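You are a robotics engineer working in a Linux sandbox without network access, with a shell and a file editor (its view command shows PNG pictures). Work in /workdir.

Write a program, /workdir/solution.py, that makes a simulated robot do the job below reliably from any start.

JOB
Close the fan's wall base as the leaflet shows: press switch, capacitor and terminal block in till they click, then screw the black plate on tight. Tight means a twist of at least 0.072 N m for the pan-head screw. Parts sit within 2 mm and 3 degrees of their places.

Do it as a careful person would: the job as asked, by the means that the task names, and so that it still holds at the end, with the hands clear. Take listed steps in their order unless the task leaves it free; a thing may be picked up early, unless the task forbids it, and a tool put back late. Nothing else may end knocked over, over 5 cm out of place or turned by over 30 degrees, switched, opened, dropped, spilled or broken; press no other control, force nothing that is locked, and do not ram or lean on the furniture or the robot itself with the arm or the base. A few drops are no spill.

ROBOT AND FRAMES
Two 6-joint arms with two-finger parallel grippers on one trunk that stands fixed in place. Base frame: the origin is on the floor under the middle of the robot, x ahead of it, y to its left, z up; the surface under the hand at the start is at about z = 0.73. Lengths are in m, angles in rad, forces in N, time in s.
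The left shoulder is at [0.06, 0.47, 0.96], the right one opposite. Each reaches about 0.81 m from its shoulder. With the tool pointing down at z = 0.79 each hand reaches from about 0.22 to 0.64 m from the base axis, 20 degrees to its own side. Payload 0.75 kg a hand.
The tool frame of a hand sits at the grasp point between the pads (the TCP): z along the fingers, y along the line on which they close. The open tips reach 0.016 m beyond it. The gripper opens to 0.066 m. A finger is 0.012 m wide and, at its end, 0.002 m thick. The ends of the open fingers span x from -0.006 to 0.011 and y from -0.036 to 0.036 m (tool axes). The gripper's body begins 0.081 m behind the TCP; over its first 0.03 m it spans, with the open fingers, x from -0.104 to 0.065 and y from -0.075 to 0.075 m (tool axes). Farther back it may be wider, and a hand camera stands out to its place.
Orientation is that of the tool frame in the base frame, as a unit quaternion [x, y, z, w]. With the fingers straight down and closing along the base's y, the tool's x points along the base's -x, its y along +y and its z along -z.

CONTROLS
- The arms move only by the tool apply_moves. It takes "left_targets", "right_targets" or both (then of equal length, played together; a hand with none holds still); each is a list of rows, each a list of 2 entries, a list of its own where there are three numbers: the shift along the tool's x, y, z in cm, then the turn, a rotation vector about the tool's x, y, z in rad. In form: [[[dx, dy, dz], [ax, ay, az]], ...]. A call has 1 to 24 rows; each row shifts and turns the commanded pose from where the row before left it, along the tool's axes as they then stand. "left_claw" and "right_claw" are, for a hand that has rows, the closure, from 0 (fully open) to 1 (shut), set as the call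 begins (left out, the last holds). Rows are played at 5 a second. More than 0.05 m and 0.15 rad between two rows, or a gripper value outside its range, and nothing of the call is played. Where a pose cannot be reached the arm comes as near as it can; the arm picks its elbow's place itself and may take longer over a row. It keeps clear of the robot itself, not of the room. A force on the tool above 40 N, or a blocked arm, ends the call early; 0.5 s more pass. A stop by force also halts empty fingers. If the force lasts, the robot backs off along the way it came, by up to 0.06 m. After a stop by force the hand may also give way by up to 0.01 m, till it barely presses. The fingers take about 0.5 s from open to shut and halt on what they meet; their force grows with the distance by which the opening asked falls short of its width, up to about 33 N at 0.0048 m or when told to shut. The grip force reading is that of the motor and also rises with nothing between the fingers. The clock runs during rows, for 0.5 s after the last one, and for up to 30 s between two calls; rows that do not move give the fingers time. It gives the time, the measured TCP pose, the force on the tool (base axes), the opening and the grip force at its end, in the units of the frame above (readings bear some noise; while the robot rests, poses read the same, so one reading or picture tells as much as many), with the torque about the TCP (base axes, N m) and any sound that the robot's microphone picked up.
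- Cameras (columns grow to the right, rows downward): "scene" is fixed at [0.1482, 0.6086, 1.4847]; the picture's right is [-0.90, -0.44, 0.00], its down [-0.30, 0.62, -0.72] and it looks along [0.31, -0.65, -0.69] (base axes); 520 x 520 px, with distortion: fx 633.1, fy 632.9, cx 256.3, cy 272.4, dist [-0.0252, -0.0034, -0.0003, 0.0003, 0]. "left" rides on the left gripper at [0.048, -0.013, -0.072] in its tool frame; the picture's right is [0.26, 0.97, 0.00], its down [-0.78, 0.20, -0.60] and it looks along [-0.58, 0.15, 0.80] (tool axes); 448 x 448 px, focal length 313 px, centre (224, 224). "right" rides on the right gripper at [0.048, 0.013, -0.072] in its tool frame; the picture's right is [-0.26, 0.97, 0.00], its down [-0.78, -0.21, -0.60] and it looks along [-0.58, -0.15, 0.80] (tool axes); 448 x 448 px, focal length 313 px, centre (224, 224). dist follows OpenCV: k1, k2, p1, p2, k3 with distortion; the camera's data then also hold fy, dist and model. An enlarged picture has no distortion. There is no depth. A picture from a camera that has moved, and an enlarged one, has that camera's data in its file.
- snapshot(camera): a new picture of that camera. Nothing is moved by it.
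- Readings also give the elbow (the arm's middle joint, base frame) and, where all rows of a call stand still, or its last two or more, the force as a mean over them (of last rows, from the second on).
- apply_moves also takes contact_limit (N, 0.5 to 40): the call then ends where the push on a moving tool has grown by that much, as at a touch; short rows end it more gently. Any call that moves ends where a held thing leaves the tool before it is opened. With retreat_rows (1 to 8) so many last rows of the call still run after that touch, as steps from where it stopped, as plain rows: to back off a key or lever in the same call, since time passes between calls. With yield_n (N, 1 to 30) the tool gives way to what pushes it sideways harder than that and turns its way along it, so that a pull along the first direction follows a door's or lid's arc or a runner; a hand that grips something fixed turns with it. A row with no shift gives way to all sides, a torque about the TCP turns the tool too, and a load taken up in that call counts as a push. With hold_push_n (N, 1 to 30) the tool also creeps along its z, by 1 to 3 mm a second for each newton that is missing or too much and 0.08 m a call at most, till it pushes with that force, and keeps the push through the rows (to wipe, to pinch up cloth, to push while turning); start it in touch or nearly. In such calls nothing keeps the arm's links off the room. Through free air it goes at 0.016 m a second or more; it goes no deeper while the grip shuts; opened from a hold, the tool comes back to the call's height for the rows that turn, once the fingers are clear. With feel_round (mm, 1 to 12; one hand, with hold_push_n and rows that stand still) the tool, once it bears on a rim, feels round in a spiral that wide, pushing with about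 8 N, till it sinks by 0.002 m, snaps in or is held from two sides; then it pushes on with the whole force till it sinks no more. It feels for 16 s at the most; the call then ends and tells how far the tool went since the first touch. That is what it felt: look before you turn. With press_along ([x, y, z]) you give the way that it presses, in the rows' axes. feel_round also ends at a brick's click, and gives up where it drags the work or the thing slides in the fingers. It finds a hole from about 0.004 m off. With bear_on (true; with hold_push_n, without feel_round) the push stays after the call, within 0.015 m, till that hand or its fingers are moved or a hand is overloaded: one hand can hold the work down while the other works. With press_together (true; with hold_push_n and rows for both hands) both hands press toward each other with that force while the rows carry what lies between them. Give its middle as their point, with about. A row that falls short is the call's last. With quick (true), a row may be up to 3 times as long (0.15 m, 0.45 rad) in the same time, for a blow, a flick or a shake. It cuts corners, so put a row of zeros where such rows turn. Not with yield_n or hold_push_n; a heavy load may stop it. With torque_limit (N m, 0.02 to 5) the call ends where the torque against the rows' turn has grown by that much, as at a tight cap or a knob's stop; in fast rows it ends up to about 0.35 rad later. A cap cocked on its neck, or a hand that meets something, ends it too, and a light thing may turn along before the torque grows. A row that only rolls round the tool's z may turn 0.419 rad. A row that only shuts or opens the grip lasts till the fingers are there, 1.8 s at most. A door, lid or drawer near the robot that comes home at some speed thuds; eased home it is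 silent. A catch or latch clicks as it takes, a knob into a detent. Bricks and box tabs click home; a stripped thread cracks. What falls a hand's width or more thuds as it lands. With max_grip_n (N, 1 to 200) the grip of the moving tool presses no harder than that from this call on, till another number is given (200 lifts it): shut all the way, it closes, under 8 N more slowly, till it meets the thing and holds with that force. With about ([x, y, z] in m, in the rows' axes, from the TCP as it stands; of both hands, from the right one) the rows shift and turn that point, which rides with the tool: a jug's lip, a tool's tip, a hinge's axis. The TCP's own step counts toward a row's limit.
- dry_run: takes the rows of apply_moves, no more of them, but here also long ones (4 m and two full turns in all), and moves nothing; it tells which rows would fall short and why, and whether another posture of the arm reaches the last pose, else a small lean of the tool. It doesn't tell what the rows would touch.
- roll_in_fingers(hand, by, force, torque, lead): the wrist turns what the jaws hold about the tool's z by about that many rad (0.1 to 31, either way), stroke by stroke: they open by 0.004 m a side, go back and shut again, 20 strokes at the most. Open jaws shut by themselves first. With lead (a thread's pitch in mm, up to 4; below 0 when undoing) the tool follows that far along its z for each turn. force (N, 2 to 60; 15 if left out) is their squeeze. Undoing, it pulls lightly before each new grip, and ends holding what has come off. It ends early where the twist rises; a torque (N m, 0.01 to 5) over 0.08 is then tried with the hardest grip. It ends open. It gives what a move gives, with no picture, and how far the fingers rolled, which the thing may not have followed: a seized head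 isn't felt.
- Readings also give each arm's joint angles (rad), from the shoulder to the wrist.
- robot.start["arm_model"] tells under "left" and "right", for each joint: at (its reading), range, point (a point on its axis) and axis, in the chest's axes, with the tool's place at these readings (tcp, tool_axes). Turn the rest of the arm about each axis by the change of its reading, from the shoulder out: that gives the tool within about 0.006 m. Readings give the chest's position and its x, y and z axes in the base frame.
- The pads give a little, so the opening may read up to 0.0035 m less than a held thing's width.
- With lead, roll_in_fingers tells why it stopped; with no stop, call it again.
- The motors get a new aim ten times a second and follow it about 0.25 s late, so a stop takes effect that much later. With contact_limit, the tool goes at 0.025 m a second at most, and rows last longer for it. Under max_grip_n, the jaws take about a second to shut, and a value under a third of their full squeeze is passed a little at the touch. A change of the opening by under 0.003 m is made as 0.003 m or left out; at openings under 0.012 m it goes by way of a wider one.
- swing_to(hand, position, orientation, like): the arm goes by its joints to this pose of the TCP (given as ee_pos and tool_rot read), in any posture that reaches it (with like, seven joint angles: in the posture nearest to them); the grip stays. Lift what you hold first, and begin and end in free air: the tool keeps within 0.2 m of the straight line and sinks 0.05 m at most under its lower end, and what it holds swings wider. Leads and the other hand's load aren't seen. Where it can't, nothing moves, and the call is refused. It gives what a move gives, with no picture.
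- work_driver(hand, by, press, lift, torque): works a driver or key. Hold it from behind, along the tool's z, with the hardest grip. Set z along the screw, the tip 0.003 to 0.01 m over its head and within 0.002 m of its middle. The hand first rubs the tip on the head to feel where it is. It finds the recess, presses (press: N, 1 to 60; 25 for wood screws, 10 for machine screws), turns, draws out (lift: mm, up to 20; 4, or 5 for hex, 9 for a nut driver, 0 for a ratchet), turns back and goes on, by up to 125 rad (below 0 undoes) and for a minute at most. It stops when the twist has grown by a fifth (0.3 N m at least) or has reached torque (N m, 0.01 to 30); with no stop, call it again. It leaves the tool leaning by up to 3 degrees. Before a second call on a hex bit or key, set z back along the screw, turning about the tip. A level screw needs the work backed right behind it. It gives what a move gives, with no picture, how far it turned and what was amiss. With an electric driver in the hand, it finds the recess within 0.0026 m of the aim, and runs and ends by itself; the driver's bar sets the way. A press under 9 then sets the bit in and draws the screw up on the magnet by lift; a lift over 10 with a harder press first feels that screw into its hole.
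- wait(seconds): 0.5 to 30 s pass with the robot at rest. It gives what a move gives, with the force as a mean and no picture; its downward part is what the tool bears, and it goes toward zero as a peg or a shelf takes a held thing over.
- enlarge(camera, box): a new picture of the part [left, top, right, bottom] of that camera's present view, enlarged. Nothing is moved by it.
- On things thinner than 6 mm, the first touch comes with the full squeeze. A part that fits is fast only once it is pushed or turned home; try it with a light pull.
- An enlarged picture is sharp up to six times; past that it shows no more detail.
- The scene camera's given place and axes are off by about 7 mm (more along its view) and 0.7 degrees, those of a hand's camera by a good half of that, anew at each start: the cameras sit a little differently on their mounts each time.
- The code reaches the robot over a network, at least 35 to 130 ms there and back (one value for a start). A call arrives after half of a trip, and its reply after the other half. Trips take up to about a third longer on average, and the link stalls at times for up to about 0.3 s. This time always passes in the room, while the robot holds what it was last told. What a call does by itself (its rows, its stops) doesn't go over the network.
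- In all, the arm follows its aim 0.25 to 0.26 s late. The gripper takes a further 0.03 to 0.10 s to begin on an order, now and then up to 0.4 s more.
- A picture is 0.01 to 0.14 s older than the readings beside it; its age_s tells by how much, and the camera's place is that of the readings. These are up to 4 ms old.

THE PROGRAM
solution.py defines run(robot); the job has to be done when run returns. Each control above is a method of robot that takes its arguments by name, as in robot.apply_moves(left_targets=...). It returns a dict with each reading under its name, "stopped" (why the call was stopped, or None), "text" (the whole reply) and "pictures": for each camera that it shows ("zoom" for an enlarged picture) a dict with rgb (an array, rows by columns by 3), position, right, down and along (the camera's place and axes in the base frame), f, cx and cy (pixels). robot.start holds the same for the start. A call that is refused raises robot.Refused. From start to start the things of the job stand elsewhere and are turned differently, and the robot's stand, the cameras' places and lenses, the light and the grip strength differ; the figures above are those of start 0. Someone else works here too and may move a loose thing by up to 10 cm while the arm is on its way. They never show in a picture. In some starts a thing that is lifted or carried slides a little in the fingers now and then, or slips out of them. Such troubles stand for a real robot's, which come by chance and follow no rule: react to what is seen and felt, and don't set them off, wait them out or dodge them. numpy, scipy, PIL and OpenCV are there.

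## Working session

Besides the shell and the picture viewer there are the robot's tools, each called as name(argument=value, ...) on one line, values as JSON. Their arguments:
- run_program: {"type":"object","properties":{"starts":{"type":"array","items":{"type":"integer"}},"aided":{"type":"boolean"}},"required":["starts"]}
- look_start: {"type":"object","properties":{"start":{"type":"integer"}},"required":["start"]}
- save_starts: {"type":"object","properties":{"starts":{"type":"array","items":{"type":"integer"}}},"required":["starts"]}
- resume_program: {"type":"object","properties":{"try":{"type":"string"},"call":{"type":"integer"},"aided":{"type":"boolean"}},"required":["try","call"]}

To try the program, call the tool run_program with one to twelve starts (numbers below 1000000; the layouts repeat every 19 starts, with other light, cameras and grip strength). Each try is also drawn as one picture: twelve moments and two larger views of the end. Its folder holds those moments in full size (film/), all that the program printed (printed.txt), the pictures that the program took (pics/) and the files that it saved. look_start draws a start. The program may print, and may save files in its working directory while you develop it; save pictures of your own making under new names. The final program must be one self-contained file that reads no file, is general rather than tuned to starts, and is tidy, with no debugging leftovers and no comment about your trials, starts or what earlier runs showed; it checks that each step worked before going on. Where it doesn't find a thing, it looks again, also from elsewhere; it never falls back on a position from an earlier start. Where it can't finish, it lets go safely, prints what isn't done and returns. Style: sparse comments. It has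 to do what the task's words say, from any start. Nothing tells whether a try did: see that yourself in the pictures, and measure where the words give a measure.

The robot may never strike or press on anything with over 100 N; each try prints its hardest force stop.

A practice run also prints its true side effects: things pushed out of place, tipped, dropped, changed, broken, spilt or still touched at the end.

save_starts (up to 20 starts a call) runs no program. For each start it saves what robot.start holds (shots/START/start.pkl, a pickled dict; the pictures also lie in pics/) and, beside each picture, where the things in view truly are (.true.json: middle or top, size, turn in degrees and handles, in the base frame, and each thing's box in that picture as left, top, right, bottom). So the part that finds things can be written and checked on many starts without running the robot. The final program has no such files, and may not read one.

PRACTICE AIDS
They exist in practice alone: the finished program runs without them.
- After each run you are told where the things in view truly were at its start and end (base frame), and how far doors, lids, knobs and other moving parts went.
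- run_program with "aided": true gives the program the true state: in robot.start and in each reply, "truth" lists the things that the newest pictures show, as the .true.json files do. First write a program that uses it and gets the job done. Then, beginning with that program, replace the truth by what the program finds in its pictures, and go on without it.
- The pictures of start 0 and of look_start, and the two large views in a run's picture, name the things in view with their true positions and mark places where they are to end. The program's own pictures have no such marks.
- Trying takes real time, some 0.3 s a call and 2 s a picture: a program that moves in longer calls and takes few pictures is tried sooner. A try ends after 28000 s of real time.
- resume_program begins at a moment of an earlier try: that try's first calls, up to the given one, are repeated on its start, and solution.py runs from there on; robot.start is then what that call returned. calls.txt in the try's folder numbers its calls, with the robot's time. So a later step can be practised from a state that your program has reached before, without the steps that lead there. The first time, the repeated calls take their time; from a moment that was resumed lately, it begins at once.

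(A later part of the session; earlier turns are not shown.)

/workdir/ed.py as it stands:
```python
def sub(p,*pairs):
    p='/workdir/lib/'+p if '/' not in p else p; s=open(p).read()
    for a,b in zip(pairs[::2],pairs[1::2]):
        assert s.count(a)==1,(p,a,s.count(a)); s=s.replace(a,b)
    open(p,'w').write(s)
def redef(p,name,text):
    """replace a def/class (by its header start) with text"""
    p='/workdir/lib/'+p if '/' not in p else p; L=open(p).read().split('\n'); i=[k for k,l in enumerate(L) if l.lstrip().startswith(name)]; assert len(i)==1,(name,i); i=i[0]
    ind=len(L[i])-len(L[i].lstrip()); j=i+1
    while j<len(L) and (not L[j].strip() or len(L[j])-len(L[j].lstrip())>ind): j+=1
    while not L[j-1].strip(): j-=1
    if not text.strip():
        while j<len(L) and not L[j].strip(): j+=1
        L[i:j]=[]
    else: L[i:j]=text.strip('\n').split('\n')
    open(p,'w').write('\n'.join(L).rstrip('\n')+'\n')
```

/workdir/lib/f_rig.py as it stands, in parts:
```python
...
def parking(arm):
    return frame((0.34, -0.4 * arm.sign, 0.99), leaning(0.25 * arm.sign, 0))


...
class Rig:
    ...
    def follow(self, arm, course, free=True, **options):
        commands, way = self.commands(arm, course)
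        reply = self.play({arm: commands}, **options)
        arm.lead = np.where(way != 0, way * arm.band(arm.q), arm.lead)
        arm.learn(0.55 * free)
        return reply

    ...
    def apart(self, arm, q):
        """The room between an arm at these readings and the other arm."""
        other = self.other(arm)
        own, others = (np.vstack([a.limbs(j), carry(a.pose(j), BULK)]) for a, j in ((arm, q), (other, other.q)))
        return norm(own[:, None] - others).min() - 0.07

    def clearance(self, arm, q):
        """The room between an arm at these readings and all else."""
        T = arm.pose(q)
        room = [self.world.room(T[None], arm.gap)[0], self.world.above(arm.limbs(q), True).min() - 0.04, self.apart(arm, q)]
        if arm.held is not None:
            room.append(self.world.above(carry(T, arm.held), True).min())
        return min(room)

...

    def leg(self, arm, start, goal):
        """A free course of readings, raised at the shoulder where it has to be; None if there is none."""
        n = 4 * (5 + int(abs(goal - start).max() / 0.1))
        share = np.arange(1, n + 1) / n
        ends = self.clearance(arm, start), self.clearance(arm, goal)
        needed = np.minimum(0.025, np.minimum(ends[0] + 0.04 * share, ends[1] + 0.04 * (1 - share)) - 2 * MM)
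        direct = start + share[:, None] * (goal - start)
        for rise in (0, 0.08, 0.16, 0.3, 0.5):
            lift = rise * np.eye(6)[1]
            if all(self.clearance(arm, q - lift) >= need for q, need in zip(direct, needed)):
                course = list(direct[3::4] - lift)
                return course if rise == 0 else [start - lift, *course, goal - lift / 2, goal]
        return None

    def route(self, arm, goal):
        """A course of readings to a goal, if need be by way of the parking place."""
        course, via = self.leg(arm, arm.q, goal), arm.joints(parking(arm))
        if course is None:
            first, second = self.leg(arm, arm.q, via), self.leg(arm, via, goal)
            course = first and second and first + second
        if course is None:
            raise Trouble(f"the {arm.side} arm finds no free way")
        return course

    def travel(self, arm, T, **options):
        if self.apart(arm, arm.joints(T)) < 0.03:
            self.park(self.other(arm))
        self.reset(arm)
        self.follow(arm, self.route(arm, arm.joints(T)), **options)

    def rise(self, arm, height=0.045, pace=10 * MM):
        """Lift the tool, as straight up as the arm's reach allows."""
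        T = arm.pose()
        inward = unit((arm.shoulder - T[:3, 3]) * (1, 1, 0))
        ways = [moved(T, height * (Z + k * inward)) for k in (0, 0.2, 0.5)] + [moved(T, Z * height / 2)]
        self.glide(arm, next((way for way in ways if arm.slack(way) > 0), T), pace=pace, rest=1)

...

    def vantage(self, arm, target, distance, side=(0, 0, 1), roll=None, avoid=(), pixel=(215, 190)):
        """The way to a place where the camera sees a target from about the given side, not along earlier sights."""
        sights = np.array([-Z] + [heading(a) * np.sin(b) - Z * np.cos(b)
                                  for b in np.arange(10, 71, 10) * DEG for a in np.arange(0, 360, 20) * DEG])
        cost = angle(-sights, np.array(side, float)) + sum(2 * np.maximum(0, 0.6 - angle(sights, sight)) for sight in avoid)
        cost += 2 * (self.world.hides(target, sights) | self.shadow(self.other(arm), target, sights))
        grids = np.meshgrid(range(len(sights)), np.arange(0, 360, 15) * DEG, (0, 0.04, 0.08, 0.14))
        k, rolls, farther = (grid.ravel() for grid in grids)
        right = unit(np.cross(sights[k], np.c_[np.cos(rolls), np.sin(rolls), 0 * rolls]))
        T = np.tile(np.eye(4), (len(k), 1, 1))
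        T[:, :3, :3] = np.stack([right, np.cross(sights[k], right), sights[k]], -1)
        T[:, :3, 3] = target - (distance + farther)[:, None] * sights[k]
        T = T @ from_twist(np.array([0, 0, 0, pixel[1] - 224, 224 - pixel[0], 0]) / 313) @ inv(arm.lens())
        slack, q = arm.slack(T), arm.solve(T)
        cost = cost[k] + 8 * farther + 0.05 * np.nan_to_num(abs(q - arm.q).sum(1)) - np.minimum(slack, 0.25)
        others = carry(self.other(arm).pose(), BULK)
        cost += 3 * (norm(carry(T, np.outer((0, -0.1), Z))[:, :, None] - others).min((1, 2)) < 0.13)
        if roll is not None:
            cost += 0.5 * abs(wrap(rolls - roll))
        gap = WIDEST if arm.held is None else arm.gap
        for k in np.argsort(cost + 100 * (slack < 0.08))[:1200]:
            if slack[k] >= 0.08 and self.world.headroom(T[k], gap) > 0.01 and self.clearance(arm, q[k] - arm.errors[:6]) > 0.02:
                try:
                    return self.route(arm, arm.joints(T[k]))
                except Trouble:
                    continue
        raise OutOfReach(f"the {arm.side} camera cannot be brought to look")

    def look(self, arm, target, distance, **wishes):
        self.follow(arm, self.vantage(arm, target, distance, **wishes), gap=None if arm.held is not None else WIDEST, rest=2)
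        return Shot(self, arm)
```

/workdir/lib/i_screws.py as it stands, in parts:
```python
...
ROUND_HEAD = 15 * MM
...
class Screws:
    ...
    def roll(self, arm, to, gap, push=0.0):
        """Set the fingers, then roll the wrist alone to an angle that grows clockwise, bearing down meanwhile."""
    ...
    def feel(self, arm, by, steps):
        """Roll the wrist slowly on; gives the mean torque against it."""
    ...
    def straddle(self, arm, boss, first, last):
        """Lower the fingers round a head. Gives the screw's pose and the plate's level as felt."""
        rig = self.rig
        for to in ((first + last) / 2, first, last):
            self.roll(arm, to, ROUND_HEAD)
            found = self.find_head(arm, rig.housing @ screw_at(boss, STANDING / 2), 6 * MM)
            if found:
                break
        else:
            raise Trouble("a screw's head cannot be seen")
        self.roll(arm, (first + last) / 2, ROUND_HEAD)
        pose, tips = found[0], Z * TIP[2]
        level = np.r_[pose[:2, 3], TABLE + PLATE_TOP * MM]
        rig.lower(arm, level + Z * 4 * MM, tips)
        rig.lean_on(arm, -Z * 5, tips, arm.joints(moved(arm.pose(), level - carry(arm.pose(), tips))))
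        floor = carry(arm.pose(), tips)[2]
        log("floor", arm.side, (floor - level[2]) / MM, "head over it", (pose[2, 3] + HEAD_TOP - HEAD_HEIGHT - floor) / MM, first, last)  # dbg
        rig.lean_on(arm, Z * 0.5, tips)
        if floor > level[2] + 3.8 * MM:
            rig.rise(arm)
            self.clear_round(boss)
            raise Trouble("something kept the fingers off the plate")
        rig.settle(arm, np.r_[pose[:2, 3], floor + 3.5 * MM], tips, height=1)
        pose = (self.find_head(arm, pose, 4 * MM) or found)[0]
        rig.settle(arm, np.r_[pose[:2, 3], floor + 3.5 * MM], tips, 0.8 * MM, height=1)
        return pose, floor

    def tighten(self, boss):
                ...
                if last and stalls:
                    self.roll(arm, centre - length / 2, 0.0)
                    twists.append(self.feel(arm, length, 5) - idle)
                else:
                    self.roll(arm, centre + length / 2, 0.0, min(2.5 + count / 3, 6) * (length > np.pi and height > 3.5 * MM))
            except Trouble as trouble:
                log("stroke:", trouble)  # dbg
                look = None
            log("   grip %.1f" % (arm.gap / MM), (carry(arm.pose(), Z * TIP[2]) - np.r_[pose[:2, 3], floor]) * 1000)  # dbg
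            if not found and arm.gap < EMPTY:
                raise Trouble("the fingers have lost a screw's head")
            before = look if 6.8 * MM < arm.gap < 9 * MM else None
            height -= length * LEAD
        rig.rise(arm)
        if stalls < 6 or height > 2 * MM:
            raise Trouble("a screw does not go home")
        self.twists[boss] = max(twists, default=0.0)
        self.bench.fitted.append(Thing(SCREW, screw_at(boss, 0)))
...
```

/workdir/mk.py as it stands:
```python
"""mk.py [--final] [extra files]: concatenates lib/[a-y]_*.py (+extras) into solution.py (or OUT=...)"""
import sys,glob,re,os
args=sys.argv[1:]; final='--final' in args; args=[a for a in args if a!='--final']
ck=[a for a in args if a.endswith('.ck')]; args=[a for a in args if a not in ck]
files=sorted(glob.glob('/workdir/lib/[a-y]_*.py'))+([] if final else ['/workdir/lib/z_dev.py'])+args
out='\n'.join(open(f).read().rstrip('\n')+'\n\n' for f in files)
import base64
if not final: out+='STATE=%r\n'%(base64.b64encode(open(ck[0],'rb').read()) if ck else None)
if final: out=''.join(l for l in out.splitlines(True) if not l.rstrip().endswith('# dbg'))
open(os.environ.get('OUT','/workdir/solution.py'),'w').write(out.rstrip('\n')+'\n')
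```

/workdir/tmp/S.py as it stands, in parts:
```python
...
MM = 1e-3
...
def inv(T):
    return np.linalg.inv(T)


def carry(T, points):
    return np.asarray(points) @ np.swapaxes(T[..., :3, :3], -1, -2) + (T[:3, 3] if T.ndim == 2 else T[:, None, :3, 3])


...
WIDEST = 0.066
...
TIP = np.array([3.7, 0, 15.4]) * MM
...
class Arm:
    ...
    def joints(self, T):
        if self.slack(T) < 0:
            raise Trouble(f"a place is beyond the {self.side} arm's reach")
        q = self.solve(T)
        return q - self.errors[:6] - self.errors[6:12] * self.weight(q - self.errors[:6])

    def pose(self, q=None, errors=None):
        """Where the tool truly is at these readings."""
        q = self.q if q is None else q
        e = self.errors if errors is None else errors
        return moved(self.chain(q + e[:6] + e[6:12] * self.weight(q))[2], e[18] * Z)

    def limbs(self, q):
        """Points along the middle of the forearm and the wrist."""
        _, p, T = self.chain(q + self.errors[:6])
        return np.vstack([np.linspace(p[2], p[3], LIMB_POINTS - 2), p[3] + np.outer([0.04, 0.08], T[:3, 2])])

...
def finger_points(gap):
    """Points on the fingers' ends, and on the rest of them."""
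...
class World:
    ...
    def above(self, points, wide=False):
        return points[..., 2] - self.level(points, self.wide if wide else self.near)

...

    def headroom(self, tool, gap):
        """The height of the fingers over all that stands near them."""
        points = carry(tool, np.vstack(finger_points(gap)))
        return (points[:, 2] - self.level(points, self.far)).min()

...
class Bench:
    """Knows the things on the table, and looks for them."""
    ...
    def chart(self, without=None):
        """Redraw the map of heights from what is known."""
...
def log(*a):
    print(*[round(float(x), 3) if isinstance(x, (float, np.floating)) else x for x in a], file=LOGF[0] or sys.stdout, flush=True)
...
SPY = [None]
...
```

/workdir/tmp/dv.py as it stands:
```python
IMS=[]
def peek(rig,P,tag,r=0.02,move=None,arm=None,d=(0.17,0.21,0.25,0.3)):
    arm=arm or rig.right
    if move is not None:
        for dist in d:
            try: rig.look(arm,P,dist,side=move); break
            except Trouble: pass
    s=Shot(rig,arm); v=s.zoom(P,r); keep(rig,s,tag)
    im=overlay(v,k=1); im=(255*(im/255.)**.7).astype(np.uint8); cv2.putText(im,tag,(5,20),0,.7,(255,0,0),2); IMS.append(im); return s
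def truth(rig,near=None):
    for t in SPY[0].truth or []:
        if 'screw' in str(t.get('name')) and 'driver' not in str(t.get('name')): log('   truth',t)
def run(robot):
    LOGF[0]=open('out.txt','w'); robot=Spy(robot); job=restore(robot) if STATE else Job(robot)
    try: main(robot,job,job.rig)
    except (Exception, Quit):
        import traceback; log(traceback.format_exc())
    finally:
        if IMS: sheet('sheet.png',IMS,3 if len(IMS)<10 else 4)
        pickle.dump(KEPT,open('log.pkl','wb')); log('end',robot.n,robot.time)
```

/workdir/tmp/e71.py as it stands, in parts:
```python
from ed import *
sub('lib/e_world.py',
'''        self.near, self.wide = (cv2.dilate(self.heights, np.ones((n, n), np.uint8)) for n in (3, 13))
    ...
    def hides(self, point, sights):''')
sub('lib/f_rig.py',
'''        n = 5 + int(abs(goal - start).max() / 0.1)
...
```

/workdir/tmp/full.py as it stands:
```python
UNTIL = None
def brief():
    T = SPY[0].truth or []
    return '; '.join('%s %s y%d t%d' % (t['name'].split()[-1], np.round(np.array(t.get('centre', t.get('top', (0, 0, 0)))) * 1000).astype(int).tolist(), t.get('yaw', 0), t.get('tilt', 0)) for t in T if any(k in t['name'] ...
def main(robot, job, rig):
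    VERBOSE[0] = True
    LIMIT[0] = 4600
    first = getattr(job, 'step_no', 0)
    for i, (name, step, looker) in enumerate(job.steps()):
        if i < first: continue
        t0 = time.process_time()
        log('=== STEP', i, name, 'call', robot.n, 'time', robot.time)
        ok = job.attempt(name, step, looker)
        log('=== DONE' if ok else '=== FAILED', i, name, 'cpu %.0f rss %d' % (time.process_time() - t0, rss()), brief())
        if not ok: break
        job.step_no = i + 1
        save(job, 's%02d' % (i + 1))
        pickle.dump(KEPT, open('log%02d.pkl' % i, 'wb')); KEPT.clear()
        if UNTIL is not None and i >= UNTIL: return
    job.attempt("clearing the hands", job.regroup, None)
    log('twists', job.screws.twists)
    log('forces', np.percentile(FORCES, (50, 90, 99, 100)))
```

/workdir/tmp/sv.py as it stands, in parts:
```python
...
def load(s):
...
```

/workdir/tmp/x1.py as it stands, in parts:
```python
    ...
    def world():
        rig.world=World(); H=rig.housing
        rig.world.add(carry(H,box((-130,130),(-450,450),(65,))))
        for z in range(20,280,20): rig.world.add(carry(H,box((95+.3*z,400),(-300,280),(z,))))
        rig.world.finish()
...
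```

```bash
cd /workdir; cat > tmp/e72.py <<'EOF'
from ed import *
sub('lib/e_world.py',
'''    def headroom(self, tool, gap):
        """The height of the fingers over all that stands near them."""
        points = carry(tool, np.vstack(finger_points(gap)))
''','''    def headroom(self, tool):
        """The height of the fingers, open or shut, over all that stands near them."""
        points = carry(tool, np.vstack([*finger_points(0), *finger_points(WIDEST)]))
''')
sub('lib/f_rig.py',
'''    def clearance(self, arm, q):
        """The room between an arm at these readings and all else."""
        T = arm.pose(q)
        room = [self.world.room(T[None], arm.gap)[0], self.world.above(arm.limbs(q), True).min() - 0.04, self.apart(arm, q)]
''','''    def clearance(self, arm, q, gap=None):
        """The room between an arm at these readings and all else, while its fingers go to a gap."""
        T, gaps = arm.pose(q), [arm.gap] if gap is None else np.linspace(gap, arm.gap, int(1.9 + abs(gap - arm.gap) / 0.025))
        room = [self.world.room(T[None], gap)[0] for gap in gaps]
        room += [self.world.above(arm.limbs(q), True).min() - 0.04, self.apart(arm, q)]
''',
'def leg(self, arm, start, goal):','def leg(self, arm, start, goal, gap):',
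'ends = self.clearance(arm, start), self.clearance(arm, goal)','ends = self.clearance(arm, start, gap), self.clearance(arm, goal, gap)',
'self.clearance(arm, q - lift) >= need','self.clearance(arm, q - lift, gap) >= need',
'def route(self, arm, goal):','def route(self, arm, goal, gap):',
'self.leg(arm, arm.q, goal), arm.joints','self.leg(arm, arm.q, goal, gap), arm.joints',
'self.leg(arm, arm.q, via), self.leg(arm, via, goal)','self.leg(arm, arm.q, via, gap), self.leg(arm, via, goal, gap)',
'def travel(self, arm, T, **options):','def travel(self, arm, T, gap=None, rest=0):',
'self.follow(arm, self.route(arm, arm.joints(T)), **options)','self.follow(arm, self.route(arm, arm.joints(T), gap), gap=gap, rest=rest)',
'def vantage(self, arm, target, distance, side','def vantage(self, arm, gap, target, distance, side',
'''        gap = WIDEST if arm.held is None else arm.gap
''','',
'self.world.headroom(T[k], gap) > 0.01 and self.clearance(arm, q[k] - arm.errors[:6]) > 0.02','self.world.headroom(T[k]) > 0.01 and self.clearance(arm, q[k] - arm.errors[:6], gap) > 0.02',
'return self.route(arm, arm.joints(T[k]))','return self.route(arm, arm.joints(T[k]), gap)',
'''        self.follow(arm, self.vantage(arm, target, distance, **wishes), gap=None if arm.held is not None else WIDEST, rest=2)
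''','''        gap = WIDEST if arm.held is None else None
        self.follow(arm, self.vantage(arm, gap, target, distance, **wishes), gap=gap, rest=2)
''')
EOF
PYTHONPATH=. python tmp/e72.py && grep -n "\.travel(\|\.route(\|\.leg(\|vantage(" lib/*.py | cut -c1-190; OUT=tmp/S.py python mk.py && cd tmp && cat > t73.py <<'EOF'
import pickle,time,json,numpy as np
from S import *
class R:
    start=pickle.load(open('../shots/12/start.pkl','rb'))
    class Refused(Exception): pass
b=Bench(R()); rig=b.rig
rig.places[:]=(0.419,0.029,-0.05)
b.chart(); arm=rig.left; rig.right.q=rig.right.joints(parking(rig.right))
q=np.array([1.342, 0.96, 1.201, -0.911, 1.51, 0.627]); arm.q=q; arm.gap=.066
g=np.array([ 0.92,  0.98 , 0.74, -0.06 , 1.51 ,-0.78]); n=19
print([int(1000*rig.clearance(arm,q+(g-q)*i/(4*n),.021)) for i in range(4*n+1)])
print(rig.world.headroom(arm.pose()))
t=time.time(); c=rig.leg(arm,q,g,.021); print(time.time()-t,np.round([arm.pose(x)[:3,3] for x in c[:4]],3))
for side in ((-1,0,.6),(0,0,1),(1,0,.6),(0,1,.6),(0,-1,.6)):
    t=time.time(); c=rig.vantage(arm,WIDEST,np.array([.42,.047,.776]),.16,side=side); print(time.time()-t,len(c), arm.pose(c[-1])[:3,3],rig.world.headroom(arm.pose(c[-1])))
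EOF
python t73.py
```

```text
lib/f_rig.py:353:        course, via = self.leg(arm, arm.q, goal, gap), arm.joints(parking(arm))
lib/f_rig.py:355:            first, second = self.leg(arm, arm.q, via, gap), self.leg(arm, via, goal, gap)
lib/f_rig.py:365:        self.follow(arm, self.route(arm, arm.joints(T), gap), gap=gap, rest=rest)
lib/f_rig.py:376:            self.travel(arm, parking(arm))
lib/f_rig.py:383:    def vantage(self, arm, gap, target, distance, side=(0, 0, 1), roll=None, avoid=(), pixel=(215, 190)):
lib/f_rig.py:405:                    return self.route(arm, arm.joints(T[k]), gap)
lib/f_rig.py:412:        self.follow(arm, self.vantage(arm, gap, target, distance, **wishes), gap=gap, rest=2)
lib/h_hand.py:99:        rig.travel(arm, moved(pose @ grip, Z * 0.045), gap=width + OPENING)
lib/h_hand.py:155:        self.rig.travel(self.arm, moved(pose, Z * max(rise + 0.015, 0.045)) @ inv(self.hold))
lib/h_hand.py:199:        rig.travel(arm, moved(tools[ease.argmax()], Z * 0.045))
lib/i_plate.py:97:        rig.travel(arm, moved(bench.plate @ grip, Z * 0.05), gap=width + 0.015)
lib/i_plate.py:126:        rig.travel(arm, moved(tool, Z * 0.04))
lib/i_plate.py:166:        rig.travel(arm, moved(rig.housing, Z * 0.04) @ inv(self.hold))
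lib/i_screws.py:196:        rig.travel(arm, moved(tool, Z * 0.055), gap=ROUND_HEAD)
lib/j_job.py:46:        rig.travel(arm, moved(rig.housing @ grip, Z * 0.05), gap=gap, rest=1)
lib/j_job.py:116:            rig.travel(arm, moved(rig.housing @ seat, Z * 0.05) @ inv(hand.hold), rest=2)
lib/j_job.py:146:        rig.travel(arm, moved(tool, Z * 0.03), gap=0.0)
[21, 22, 24, 25, 38, 31, 30, 29, 29, 21, 18, 18, 17, 17, 16, 15, 8, 6, 6, 6, 5, 5, 4, 4, 5, 5, 5, 6, 6, 9, 12, 15, 19, 22, 26, 28, 28, -6, -6, -6, -6, -6, -5, -5, -4, -4, -3, -3, -2, 0, -3, -2, -1, -1, 0, 0, 1, 2, 3, 4, 9, 7, 7, 8, 9, 11, 12, 14, 15, 17, 21, 26, 28, 33, 38, 43, 49]
0.009667975789576788
0.1352221965789795 [[0.32 0.04 0.85]
 [0.33 0.04 0.84]
 [0.33 0.04 0.84]
 [0.34 0.04 0.84]]
0.09429740905761719 6 [0.33 0.04 0.84] 0.03305227176855263
0.17974352836608887 22 [0.42 0.05 0.85] 0.05344378773726388
0.3573288917541504 38 [0.46 0.06 0.84] 0.02211264746484476
0.25850510597229004 27 [0.43 0.1  0.83] 0.013451875444857486
0.18996620178222656 28 [0.41 0.01 0.83] 0.015742706732591594
```

```bash
cd /workdir; cat > solution.py <<'EOF'
import numpy as np
S=[[0,0,0],[0,0,0]]
def run(robot):
    F=[]
    for i in range(4):
        r=robot.apply_moves(left_targets=[S]*4,right_targets=[S]*4,left_claw=1.0,right_claw=1.0)
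        F.append((r["left_gripper_force"],r["right_gripper_force"],r["left_finger_gap"]))
    print(F)
EOF
```

```text
(no output)
```

run_program(starts=[100,101,102,103,104,105,106,108,109,110,111,25], aided=true)

```text
start 100: the program ran to its end; ended at 6 s after 4 calls; force stops 0; side effects: none; picture: runs/067_start100/film.png
truly, at the start (base frame, m): black hanger plate middle [0.456, -0.407, 0.748], turned -162.0 degrees; rotary switch block middle [0.552, 0.124, 0.756], turned 70.0 degrees; plug-in capacitor middle [0.554, 0.201, 0.746], turned 31.0 degrees; terminal block middle [0.608, 0.234, 0.747], turned 77.0 degrees; pan-head screw middle [0.413, 0.116, 0.734], turned 39.0 degrees; pan-head screw middle [0.626, 0.278, 0.733], turned -21.0 degrees; pan-head screw middle [0.6, 0.042, 0.742], turned -45.0 degrees; pan-head screw middle [0.62, 0.043, 0.733], turned 73.0 degrees; green screwdriver middle [0.451, 0.197, 0.754], turned -90.0 degrees; open base housing middle [0.513, -0.104, 0.769], turned -90.0 degrees; cradle board middle [0.513, -0.108, 0.749], turned -90.0 degrees
truly, at the end (base frame, m): black hanger plate middle [0.456, -0.407, 0.748], turned -162.0 degrees; rotary switch block middle [0.552, 0.124, 0.756], turned 70.0 degrees; plug-in capacitor middle [0.554, 0.201, 0.746], turned 31.0 degrees; terminal block middle [0.608, 0.234, 0.747], turned 77.0 degrees; pan-head screw middle [0.413, 0.116, 0.734], turned 39.0 degrees; pan-head screw middle [0.626, 0.278, 0.733], turned -21.0 degrees; pan-head screw middle [0.6, 0.042, 0.742], turned -45.0 degrees; pan-head screw middle [0.62, 0.043, 0.733], turned 73.0 degrees; green screwdriver middle [0.451, 0.197, 0.754], turned -90.0 degrees; open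 base housing middle [0.513, -0.104, 0.769], turned -90.0 degrees; cradle board middle [0.513, -0.108, 0.749], turned -90.0 degrees
[(25.9, 26.1, 0.0), (25.7, 26.0, 0.0), (25.8, 26.0, 0.0), (25.8, 25.9, 0.0)]

start 101: the program ran to its end; ended at 6 s after 4 calls; force stops 0; side effects: none; picture: runs/067_start101/film.png
truly, at the start (base frame, m): black hanger plate middle [0.463, -0.353, 0.748], turned -90.0 degrees; rotary switch block middle [0.469, 0.179, 0.759], turned -127.0 degrees; plug-in capacitor middle [0.407, 0.112, 0.746], turned -23.0 degrees; terminal block middle [0.474, 0.335, 0.747], turned 47.0 degrees; pan-head screw middle [0.534, 0.106, 0.742], turned 3.0 degrees; pan-head screw middle [0.577, 0.249, 0.733], turned -160.0 degrees; pan-head screw middle [0.357, 0.115, 0.733], turned 162.0 degrees; green screwdriver middle [0.401, 0.247, 0.754], turned -90.0 degrees; open base housing middle [0.463, -0.054, 0.769], turned -90.0 degrees; cradle board middle [0.463, -0.058, 0.749], turned -90.0 degrees; blue shorts middle [0.702, 0.333, 0.763], its own corners (two of the hem, then the upper outer ends) [[0.754, 0.324, 0.731], [0.749, 0.441, 0.731], [0.641, 0.455, 0.733], [0.614, 0.306, 0.733]], the middle of its top edge [0.686, 0.411, 0.731], 18% lying open; wall base leaflet middle [0.707, -0.024, 0.863], turned -84.0 degrees
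truly, at the end (base frame, m): black hanger plate middle [0.463, -0.353, 0.748], turned -90.0 degrees; rotary switch block middle [0.469, 0.179, 0.759], turned -127.0 degrees; plug-in capacitor middle [0.407, 0.112, 0.746], turned -23.0 degrees; terminal block middle [0.474, 0.335, 0.747], turned 47.0 degrees; pan-head screw middle [0.534, 0.106, 0.742], turned 3.0 degrees; pan-head screw middle [0.564, 0.112, 0.733], turned 73.0 degrees; pan-head screw middle [0.577, 0.249, 0.733], turned -160.0 degrees; pan-head screw middle [0.357, 0.115, 0.733], turned 162.0 degrees; green screwdriver middle [0.401, 0.247, 0.754], turned -90.0 degrees; open base housing middle [0.463, -0.054, 0.769], turned -90.0 degrees; cradle board middle [0.463, -0.058, 0.749], turned -90.0 degrees; blue shorts middle [0.702, 0.333, 0.763], its own corners (two of the hem, then the upper outer ends) [[0.754, 0.324, 0.731], [0.749, 0.441, 0.731], [0.641, 0.455, 0.733], [0.614, 0.306, 0.733]], the middle of its top edge [0.686, 0.411, 0.731], 18% lying open; wall base leaflet middle [0.707, -0.024, 0.863], turned -84.0 degrees
[(26.0, 25.8, 0.0), (25.7, 25.7, 0.0), (25.8, 26.1, 0.0), (25.6, 25.5, 0.0)]

start 102: the program ran to its end; ended at 6 s after 4 calls; force stops 0; side effects: none; picture: runs/067_start102/film.png
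truly, at the start (base frame, m): black hanger plate middle [0.422, -0.358, 0.748], turned -124.0 degrees; rotary switch block middle [0.559, 0.13, 0.756], turned 12.0 degrees; plug-in capacitor middle [0.522, 0.193, 0.746], turned -27.0 degrees; terminal block middle [0.521, 0.307, 0.75], turned -90.0 degrees; pan-head screw middle [0.468, 0.342, 0.742], turned -59.0 degrees; pan-head screw middle [0.35, 0.191, 0.733], turned -4.0 degrees; pan-head screw middle [0.552, 0.281, 0.742], turned 84.0 degrees; pan-head screw middle [0.573, 0.229, 0.733], turned 79.0 degrees; open base housing middle [0.463, -0.054, 0.769], turned -90.0 degrees; cradle board middle [0.463, -0.058, 0.749], turned -90.0 degrees; green screwdriver middle [0.401, 0.247, 0.754], turned -90.0 degrees; wall base leaflet middle [0.717, -0.045, 0.863], turned -86.0 degrees
truly, at the end (base frame, m): black hanger plate middle [0.422, -0.358, 0.748], turned -124.0 degrees; rotary switch block middle [0.559, 0.13, 0.756], turned 12.0 degrees; plug-in capacitor middle [0.522, 0.193, 0.746], turned -27.0 degrees; terminal block middle [0.521, 0.307, 0.75], turned -90.0 degrees; pan-head screw middle [0.468, 0.342, 0.742], turned -59.0 degrees; pan-head screw middle [0.35, 0.191, 0.733], turned -4.0 degrees; pan-head screw middle [0.552, 0.281, 0.742], turned 84.0 degrees; pan-head screw middle [0.573, 0.229, 0.733], turned 79.0 degrees; open base housing middle [0.463, -0.054, 0.769], turned -90.0 degrees; cradle board middle [0.463, -0.058, 0.749], turned -90.0 degrees; green screwdriver middle [0.401, 0.247, 0.754], turned -90.0 degrees; wall base leaflet middle [0.717, -0.045, 0.863], turned -86.0 degrees
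[(25.2, 25.6, 0.0), (25.0, 25.9, 0.0), (25.4, 25.7, 0.0), (25.2, 25.9, 0.0)]

start 103: the program ran to its end; ended at 6 s after 4 calls; force stops 0; side effects: none; picture: runs/067_start103/film.png
truly, at the start (base frame, m): black hanger plate middle [0.478, -0.429, 0.748], turned -83.0 degrees; rotary switch block middle [0.582, 0.081, 0.747], turned 5.0 degrees; plug-in capacitor middle [0.468, 0.284, 0.746], turned -130.0 degrees; terminal block middle [0.521, 0.257, 0.75], turned -90.0 degrees; pan-head screw middle [0.566, 0.283, 0.733], turned 35.0 degrees; pan-head screw middle [0.575, 0.138, 0.734], turned 53.0 degrees; pan-head screw middle [0.362, 0.028, 0.733], turned -142.0 degrees; pan-head screw middle [0.582, 0.214, 0.733], turned -96.0 degrees; open base housing middle [0.463, -0.104, 0.769], turned -90.0 degrees; cradle board middle [0.463, -0.108, 0.749], turned -90.0 degrees; green screwdriver middle [0.401, 0.197, 0.754], turned -90.0 degrees
truly, at the end (base frame, m): black hanger plate middle [0.478, -0.429, 0.748], turned -83.0 degrees; rotary switch block middle [0.582, 0.081, 0.747], turned 5.0 degrees; plug-in capacitor middle [0.468, 0.284, 0.746], turned -130.0 degrees; terminal block middle [0.521, 0.257, 0.75], turned -90.0 degrees; pan-head screw middle [0.566, 0.283, 0.733], turned 35.0 degrees; pan-head screw middle [0.575, 0.138, 0.734], turned 53.0 degrees; pan-head screw middle [0.362, 0.028, 0.733], turned -142.0 degrees; pan-head screw middle [0.582, 0.214, 0.733], turned -96.0 degrees; open base housing middle [0.463, -0.104, 0.769], turned -90.0 degrees; cradle board middle [0.463, -0.108, 0.749], turned -90.0 degrees; green screwdriver middle [0.401, 0.197, 0.754], turned -90.0 degrees
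[(25.7, 25.5, 0.0), (26.0, 25.8, 0.0), (25.9, 26.1, 0.0), (26.0, 26.3, 0.0)]

start 104: the program ran to its end; ended at 6 s after 4 calls; force stops 0; side effects: none; picture: runs/067_start104/film.png
truly, at the start (base frame, m): black hanger plate middle [0.463, -0.403, 0.748], turned -90.0 degrees; rotary switch block middle [0.518, 0.114, 0.761], turned -113.0 degrees; plug-in capacitor middle [0.563, 0.167, 0.745], turned 52.0 degrees; terminal block middle [0.52, 0.241, 0.747], turned -111.0 degrees; pan-head screw middle [0.4, 0.078, 0.742], turned 150.0 degrees; pan-head screw middle [0.359, 0.232, 0.738], turned 137.0 degrees; pan-head screw middle [0.488, 0.174, 0.742], turned 133.0 degrees; pan-head screw middle [0.447, 0.262, 0.742], turned 157.0 degrees; open base housing middle [0.463, -0.104, 0.769], turned -90.0 degrees; cradle board middle [0.463, -0.108, 0.749], turned -90.0 degrees; green screwdriver middle [0.401, 0.197, 0.754], turned -90.0 degrees; wall base leaflet middle [0.706, -0.099, 0.863], turned -86.0 degrees
truly, at the end (base frame, m): black hanger plate middle [0.463, -0.403, 0.748], turned -90.0 degrees; rotary switch block middle [0.518, 0.114, 0.761], turned -113.0 degrees; plug-in capacitor middle [0.563, 0.167, 0.745], turned 52.0 degrees; terminal block middle [0.52, 0.241, 0.747], turned -111.0 degrees; pan-head screw middle [0.4, 0.078, 0.742], turned 150.0 degrees; pan-head screw middle [0.359, 0.232, 0.738], turned 137.0 degrees; pan-head screw middle [0.488, 0.174, 0.742], turned 133.0 degrees; pan-head screw middle [0.447, 0.262, 0.742], turned 157.0 degrees; open base housing middle [0.463, -0.104, 0.769], turned -90.0 degrees; cradle board middle [0.463, -0.108, 0.749], turned -90.0 degrees; green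 screwdriver middle [0.401, 0.197, 0.754], turned -90.0 degrees; wall base leaflet middle [0.706, -0.099, 0.863], turned -86.0 degrees
[(25.2, 25.6, 0.0), (25.3, 25.7, 0.0), (24.9, 25.7, 0.0), (25.2, 25.5, 0.0)]

start 105: the program ran to its end; ended at 6 s after 4 calls; force stops 0; side effects: none; picture: runs/067_start105/film.png
truly, at the start (base frame, m): black hanger plate middle [0.418, -0.285, 0.748], turned -176.0 degrees; rotary switch block middle [0.489, 0.169, 0.756], turned 92.0 degrees; plug-in capacitor middle [0.408, 0.112, 0.746], turned 179.0 degrees; terminal block middle [0.463, 0.119, 0.747], turned 94.0 degrees; pan-head screw middle [0.357, 0.215, 0.733], turned 144.0 degrees; pan-head screw middle [0.546, 0.346, 0.742], turned -136.0 degrees; pan-head screw middle [0.545, 0.295, 0.742], turned -147.0 degrees; pan-head screw middle [0.493, 0.248, 0.742], turned -43.0 degrees; open base housing middle [0.463, -0.054, 0.769], turned -90.0 degrees; cradle board middle [0.463, -0.058, 0.749], turned -90.0 degrees; green screwdriver middle [0.401, 0.247, 0.754], turned -90.0 degrees; wall base leaflet middle [0.704, -0.06, 0.863], turned -89.0 degrees
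truly, at the end (base frame, m): black hanger plate middle [0.418, -0.285, 0.748], turned -176.0 degrees; rotary switch block middle [0.489, 0.169, 0.756], turned 92.0 degrees; plug-in capacitor middle [0.408, 0.112, 0.746], turned 179.0 degrees; terminal block middle [0.463, 0.119, 0.747], turned 94.0 degrees; pan-head screw middle [0.357, 0.215, 0.733], turned 144.0 degrees; pan-head screw middle [0.546, 0.346, 0.742], turned -136.0 degrees; pan-head screw middle [0.545, 0.295, 0.742], turned -147.0 degrees; pan-head screw middle [0.493, 0.248, 0.742], turned -43.0 degrees; open base housing middle [0.463, -0.054, 0.769], turned -90.0 degrees; cradle board middle [0.463, -0.058, 0.749], turned -90.0 degrees; green screwdriver middle [0.401, 0.247, 0.754], turned -90.0 degrees; wall base leaflet middle [0.704, -0.06, 0.863], turned -89.0 degrees
[(25.6, 25.7, 0.0), (25.3, 25.4, 0.0), (25.5, 25.5, 0.0), (26.1, 26.0, 0.0)]

start 106: the program ran to its end; ended at 6 s after 4 calls; force stops 0; side effects: none; picture: runs/067_start106/film.png
truly, at the start (base frame, m): black hanger plate middle [0.513, -0.353, 0.748], turned -90.0 degrees; rotary switch block middle [0.568, 0.147, 0.761], turned -90.0 degrees; plug-in capacitor middle [0.575, 0.253, 0.746], turned 91.0 degrees; terminal block middle [0.583, 0.346, 0.747], turned -134.0 degrees; pan-head screw middle [0.533, 0.292, 0.743], turned -178.0 degrees; pan-head screw middle [0.536, 0.341, 0.743], turned -19.0 degrees; pan-head screw middle [0.55, 0.194, 0.743], turned 150.0 degrees; pan-head screw middle [0.625, 0.128, 0.733], turned -114.0 degrees; green screwdriver middle [0.451, 0.247, 0.754], turned -90.0 degrees; open base housing middle [0.513, -0.054, 0.769], turned -90.0 degrees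; cradle board middle [0.513, -0.058, 0.749], turned -90.0 degrees
truly, at the end (base frame, m): black hanger plate middle [0.513, -0.353, 0.748], turned -90.0 degrees; rotary switch block middle [0.568, 0.147, 0.761], turned -90.0 degrees; plug-in capacitor middle [0.575, 0.253, 0.746], turned 91.0 degrees; terminal block middle [0.583, 0.346, 0.747], turned -134.0 degrees; pan-head screw middle [0.533, 0.292, 0.743], turned -178.0 degrees; pan-head screw middle [0.536, 0.341, 0.743], turned -19.0 degrees; pan-head screw middle [0.55, 0.194, 0.743], turned 150.0 degrees; pan-head screw middle [0.625, 0.128, 0.733], turned -114.0 degrees; green screwdriver middle [0.451, 0.247, 0.754], turned -90.0 degrees; open base housing middle [0.513, -0.054, 0.769], turned -90.0 degrees; cradle board middle [0.513, -0.058, 0.749], turned -90.0 degrees
[(25.0, 25.3, 0.0), (24.3, 24.9, 0.0), (24.8, 25.1, 0.0), (24.3, 24.9, 0.0)]

start 108: the program ran to its end; ended at 6 s after 4 calls; force stops 0; side effects: none; picture: runs/067_start108/film.png
truly, at the start (base frame, m): black hanger plate middle [0.463, -0.403, 0.748], turned -90.0 degrees; rotary switch block middle [0.571, 0.106, 0.752], turned 0.0 degrees; plug-in capacitor middle [0.473, 0.27, 0.746], turned 1.0 degrees; terminal block middle [0.544, 0.249, 0.747], turned 100.0 degrees; pan-head screw middle [0.51, 0.143, 0.742], turned 51.0 degrees; pan-head screw middle [0.352, 0.129, 0.733], turned 166.0 degrees; pan-head screw middle [0.522, 0.059, 0.742], turned -127.0 degrees; pan-head screw middle [0.456, 0.069, 0.742], turned -86.0 degrees; open base housing middle [0.463, -0.104, 0.769], turned -90.0 degrees; cradle board middle [0.463, -0.108, 0.749], turned -90.0 degrees; green screwdriver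 middle [0.401, 0.197, 0.754], turned -90.0 degrees; wall base leaflet middle [0.699, -0.101, 0.863], turned -89.0 degrees
truly, at the end (base frame, m): black hanger plate middle [0.463, -0.403, 0.748], turned -90.0 degrees; rotary switch block middle [0.571, 0.106, 0.752], turned 0.0 degrees; plug-in capacitor middle [0.473, 0.27, 0.746], turned 1.0 degrees; terminal block middle [0.544, 0.249, 0.747], turned 100.0 degrees; pan-head screw middle [0.51, 0.143, 0.742], turned 51.0 degrees; pan-head screw middle [0.352, 0.129, 0.733], turned 166.0 degrees; pan-head screw middle [0.522, 0.059, 0.742], turned -127.0 degrees; pan-head screw middle [0.456, 0.069, 0.742], turned -86.0 degrees; open base housing middle [0.463, -0.104, 0.769], turned -90.0 degrees; cradle board middle [0.463, -0.108, 0.749], turned -90.0 degrees; green screwdriver middle [0.401, 0.197, 0.754], turned -90.0 degrees; wall base leaflet middle [0.699, -0.101, 0.863], turned -89.0 degrees
[(25.3, 25.3, 0.0), (25.0, 25.3, 0.0), (24.6, 25.6, 0.0), (25.0, 25.5, 0.0)]

start 109: the program ran to its end; ended at 6 s after 4 calls; force stops 0; side effects: none; picture: runs/067_start109/film.png
truly, at the start (base frame, m): black hanger plate middle [0.463, -0.403, 0.748], turned -90.0 degrees; rotary switch block middle [0.522, 0.166, 0.756], turned 141.0 degrees; plug-in capacitor middle [0.572, 0.205, 0.741], turned -81.0 degrees; terminal block middle [0.476, 0.262, 0.747], turned 175.0 degrees; pan-head screw middle [0.554, 0.044, 0.742], turned 47.0 degrees; pan-head screw middle [0.569, 0.141, 0.733], turned 22.0 degrees; pan-head screw middle [0.567, 0.096, 0.733], turned -85.0 degrees; pan-head screw middle [0.532, 0.06, 0.742], turned 18.0 degrees; green screwdriver middle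 [0.401, 0.197, 0.754], turned -90.0 degrees; open base housing middle [0.463, -0.104, 0.769], turned -90.0 degrees; cradle board middle [0.463, -0.108, 0.749], turned -90.0 degrees
truly, at the end (base frame, m): black hanger plate middle [0.463, -0.403, 0.748], turned -90.0 degrees; rotary switch block middle [0.522, 0.166, 0.756], turned 141.0 degrees; plug-in capacitor middle [0.572, 0.205, 0.741], turned -81.0 degrees; terminal block middle [0.476, 0.262, 0.747], turned 175.0 degrees; pan-head screw middle [0.554, 0.044, 0.742], turned 47.0 degrees; pan-head screw middle [0.569, 0.141, 0.733], turned 22.0 degrees; pan-head screw middle [0.567, 0.096, 0.733], turned -85.0 degrees; pan-head screw middle [0.532, 0.06, 0.742], turned 18.0 degrees; green screwdriver middle [0.401, 0.197, 0.754], turned -90.0 degrees; open base housing middle [0.463, -0.104, 0.769], turned -90.0 degrees; cradle board middle [0.463, -0.108, 0.749], turned -90.0 degrees
[(24.9, 25.7, 0.0), (25.1, 25.8, 0.0), (25.0, 25.8, 0.0), (25.4, 26.0, 0.0)]

start 110: the program ran to its end; ended at 6 s after 4 calls; force stops 0; side effects: none; picture: runs/067_start110/film.png
truly, at the start (base frame, m): black hanger plate middle [0.463, -0.453, 0.748], turned -90.0 degrees; rotary switch block middle [0.531, 0.088, 0.756], turned -122.0 degrees; plug-in capacitor middle [0.554, 0.131, 0.746], turned 28.0 degrees; terminal block middle [0.483, 0.185, 0.747], turned -83.0 degrees; pan-head screw middle [0.509, 0.246, 0.743], turned -5.0 degrees; pan-head screw middle [0.396, 0.014, 0.743], turned 83.0 degrees; pan-head screw middle [0.58, 0.195, 0.733], turned 110.0 degrees; pan-head screw middle [0.459, 0.024, 0.743], turned -52.0 degrees; green screwdriver middle [0.401, 0.147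, 0.754], turned -90.0 degrees; open base housing middle [0.463, -0.154, 0.769], turned -90.0 degrees; cradle board middle [0.463, -0.158, 0.749], turned -90.0 degrees; wall base leaflet middle [0.678, -0.123, 0.863], turned -92.0 degrees
truly, at the end (base frame, m): black hanger plate middle [0.463, -0.453, 0.748], turned -90.0 degrees; rotary switch block middle [0.531, 0.088, 0.756], turned -122.0 degrees; plug-in capacitor middle [0.554, 0.131, 0.746], turned 28.0 degrees; terminal block middle [0.483, 0.185, 0.747], turned -83.0 degrees; pan-head screw middle [0.509, 0.246, 0.743], turned -5.0 degrees; pan-head screw middle [0.396, 0.014, 0.743], turned 83.0 degrees; pan-head screw middle [0.58, 0.195, 0.733], turned 110.0 degrees; pan-head screw middle [0.459, 0.024, 0.743], turned -52.0 degrees; green screwdriver middle [0.401, 0.147, 0.754], turned -90.0 degrees; open base housing middle [0.463, -0.154, 0.769], turned -90.0 degrees; cradle board middle [0.463, -0.158, 0.749], turned -90.0 degrees; wall base leaflet middle [0.678, -0.123, 0.863], turned -92.0 degrees
[(26.2, 25.9, 0.0), (25.7, 25.7, 0.0), (25.2, 26.0, 0.0), (25.7, 26.0, 0.0)]

start 111: the program ran to its end; ended at 7 s after 4 calls; force stops 0; side effects: none; picture: runs/067_start111/film.png
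truly, at the start (base frame, m): black hanger plate middle [0.472, -0.35, 0.748], turned -69.0 degrees; rotary switch block middle [0.508, 0.127, 0.756], turned -135.0 degrees; plug-in capacitor middle [0.614, 0.161, 0.744], turned -43.0 degrees; terminal block middle [0.576, 0.29, 0.747], turned -104.0 degrees; pan-head screw middle [0.543, 0.248, 0.742], turned 117.0 degrees; pan-head screw middle [0.553, 0.343, 0.742], turned -16.0 degrees; pan-head screw middle [0.626, 0.23, 0.733], turned 44.0 degrees; green screwdriver middle [0.451, 0.247, 0.754], turned -90.0 degrees; open base housing middle [0.513, -0.054, 0.769], turned -90.0 degrees; cradle board middle [0.513, -0.058, 0.749], turned -90.0 degrees; blue shorts middle [0.752, 0.333, 0.763], its own corners (two of the hem, then the upper outer ends) [[0.804, 0.324, 0.731], [0.799, 0.441, 0.731], [0.691, 0.455, 0.733], [0.664, 0.306, 0.733]], the middle of its top edge [0.736, 0.411, 0.731], 18% lying open; wall base leaflet middle [0.765, -0.017, 0.863], turned -87.0 degrees
truly, at the end (base frame, m): black hanger plate middle [0.472, -0.35, 0.748], turned -69.0 degrees; rotary switch block middle [0.508, 0.127, 0.756], turned -135.0 degrees; plug-in capacitor middle [0.614, 0.161, 0.744], turned -43.0 degrees; terminal block middle [0.576, 0.29, 0.747], turned -104.0 degrees; pan-head screw middle [0.543, 0.248, 0.742], turned 117.0 degrees; pan-head screw middle [0.576, 0.112, 0.742], turned 1.0 degrees; pan-head screw middle [0.553, 0.343, 0.742], turned -16.0 degrees; pan-head screw middle [0.626, 0.23, 0.733], turned 44.0 degrees; green screwdriver middle [0.451, 0.247, 0.754], turned -90.0 degrees; open base housing middle [0.513, -0.054, 0.769], turned -90.0 degrees; cradle board middle [0.513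, -0.058, 0.749], turned -90.0 degrees; blue shorts middle [0.752, 0.333, 0.763], its own corners (two of the hem, then the upper outer ends) [[0.804, 0.324, 0.731], [0.799, 0.441, 0.731], [0.691, 0.455, 0.733], [0.664, 0.306, 0.733]], the middle of its top edge [0.736, 0.411, 0.731], 18% lying open; wall base leaflet middle [0.765, -0.017, 0.863], turned -87.0 degrees
[(25.5, 25.1, 0.0), (25.7, 25.3, 0.0), (25.6, 25.3, 0.0), (25.9, 25.4, 0.0)]

start 25: the program ran to its end; ended at 6 s after 4 calls; force stops 0; side effects: none; picture: runs/067_start25/film.png
truly, at the start (base frame, m): black hanger plate middle [0.463, -0.353, 0.748], turned -90.0 degrees; rotary switch block middle [0.469, 0.179, 0.759], turned -127.0 degrees; plug-in capacitor middle [0.407, 0.112, 0.746], turned -23.0 degrees; terminal block middle [0.474, 0.335, 0.747], turned 47.0 degrees; pan-head screw middle [0.534, 0.106, 0.742], turned 3.0 degrees; pan-head screw middle [0.564, 0.112, 0.733], turned 73.0 degrees; pan-head screw middle [0.577, 0.249, 0.733], turned -160.0 degrees; pan-head screw middle [0.357, 0.115, 0.733], turned 162.0 degrees; green screwdriver middle [0.401, 0.247, 0.754], turned -90.0 degrees; open base housing middle [0.463, -0.054, 0.769], turned -90.0 degrees; cradle board middle [0.463, -0.058, 0.749], turned -90.0 degrees; wall base leaflet middle [0.707, -0.024, 0.863], turned -84.0 degrees
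truly, at the end (base frame, m): black hanger plate middle [0.463, -0.353, 0.748], turned -90.0 degrees; rotary switch block middle [0.469, 0.179, 0.759], turned -127.0 degrees; plug-in capacitor middle [0.407, 0.112, 0.746], turned -23.0 degrees; terminal block middle [0.474, 0.335, 0.747], turned 47.0 degrees; pan-head screw middle [0.534, 0.106, 0.742], turned 3.0 degrees; pan-head screw middle [0.564, 0.112, 0.733], turned 73.0 degrees; pan-head screw middle [0.577, 0.249, 0.733], turned -160.0 degrees; pan-head screw middle [0.357, 0.115, 0.733], turned 162.0 degrees; green screwdriver middle [0.401, 0.247, 0.754], turned -90.0 degrees; open base housing middle [0.463, -0.054, 0.769], turned -90.0 degrees; cradle board middle [0.463, -0.058, 0.749], turned -90.0 degrees; wall base leaflet middle [0.707, -0.024, 0.863], turned -84.0 degrees
[(24.8, 26.2, 0.0), (24.7, 26.0, 0.0), (24.6, 25.8, 0.0), (24.6, 26.3, 0.0)]
```

```bash
cd /workdir; cat > tmp/e73.py <<'EOF'
from ed import *
sub('lib/i_screws.py',
'''        rig.rise(arm)
        if stalls < 6 or''','''        log("TWIST", arm.side, boss, "idle %.3f" % idle, "after", np.array([(self.roll(arm, middle - np.pi / 8, ROUND_HEAD), self.feel(arm, np.pi / 4, 5))[1] for _ in range(4)]) * 1000, (np.array(twists) + idle) * 1000)  # dbg
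        rig.rise(arm)
        if stalls < 6 or''',
'''            log("   grip %.1f" % (arm.gap / MM), (carry(arm.pose(), Z * TIP[2]) - np.r_[pose[:2, 3], floor]) * 1000)  # dbg
''','''            log("   grip %.1f" % (arm.gap / MM), (carry(arm.pose(), Z * TIP[2]) - np.r_[pose[:2, 3], floor]) * 1000, "head in tool", carry(inv(arm.pose()), carry(pose, Z * 5 * MM)) * 1000, SPY[0].last.get(arm.side + "_gripper_force"), arm.force)  # dbg
''')
EOF
PYTHONPATH=. python tmp/e73.py && python mk.py tmp/dv.py tmp/full.py && python chk.py solution.py
```

```text
(no output)
```

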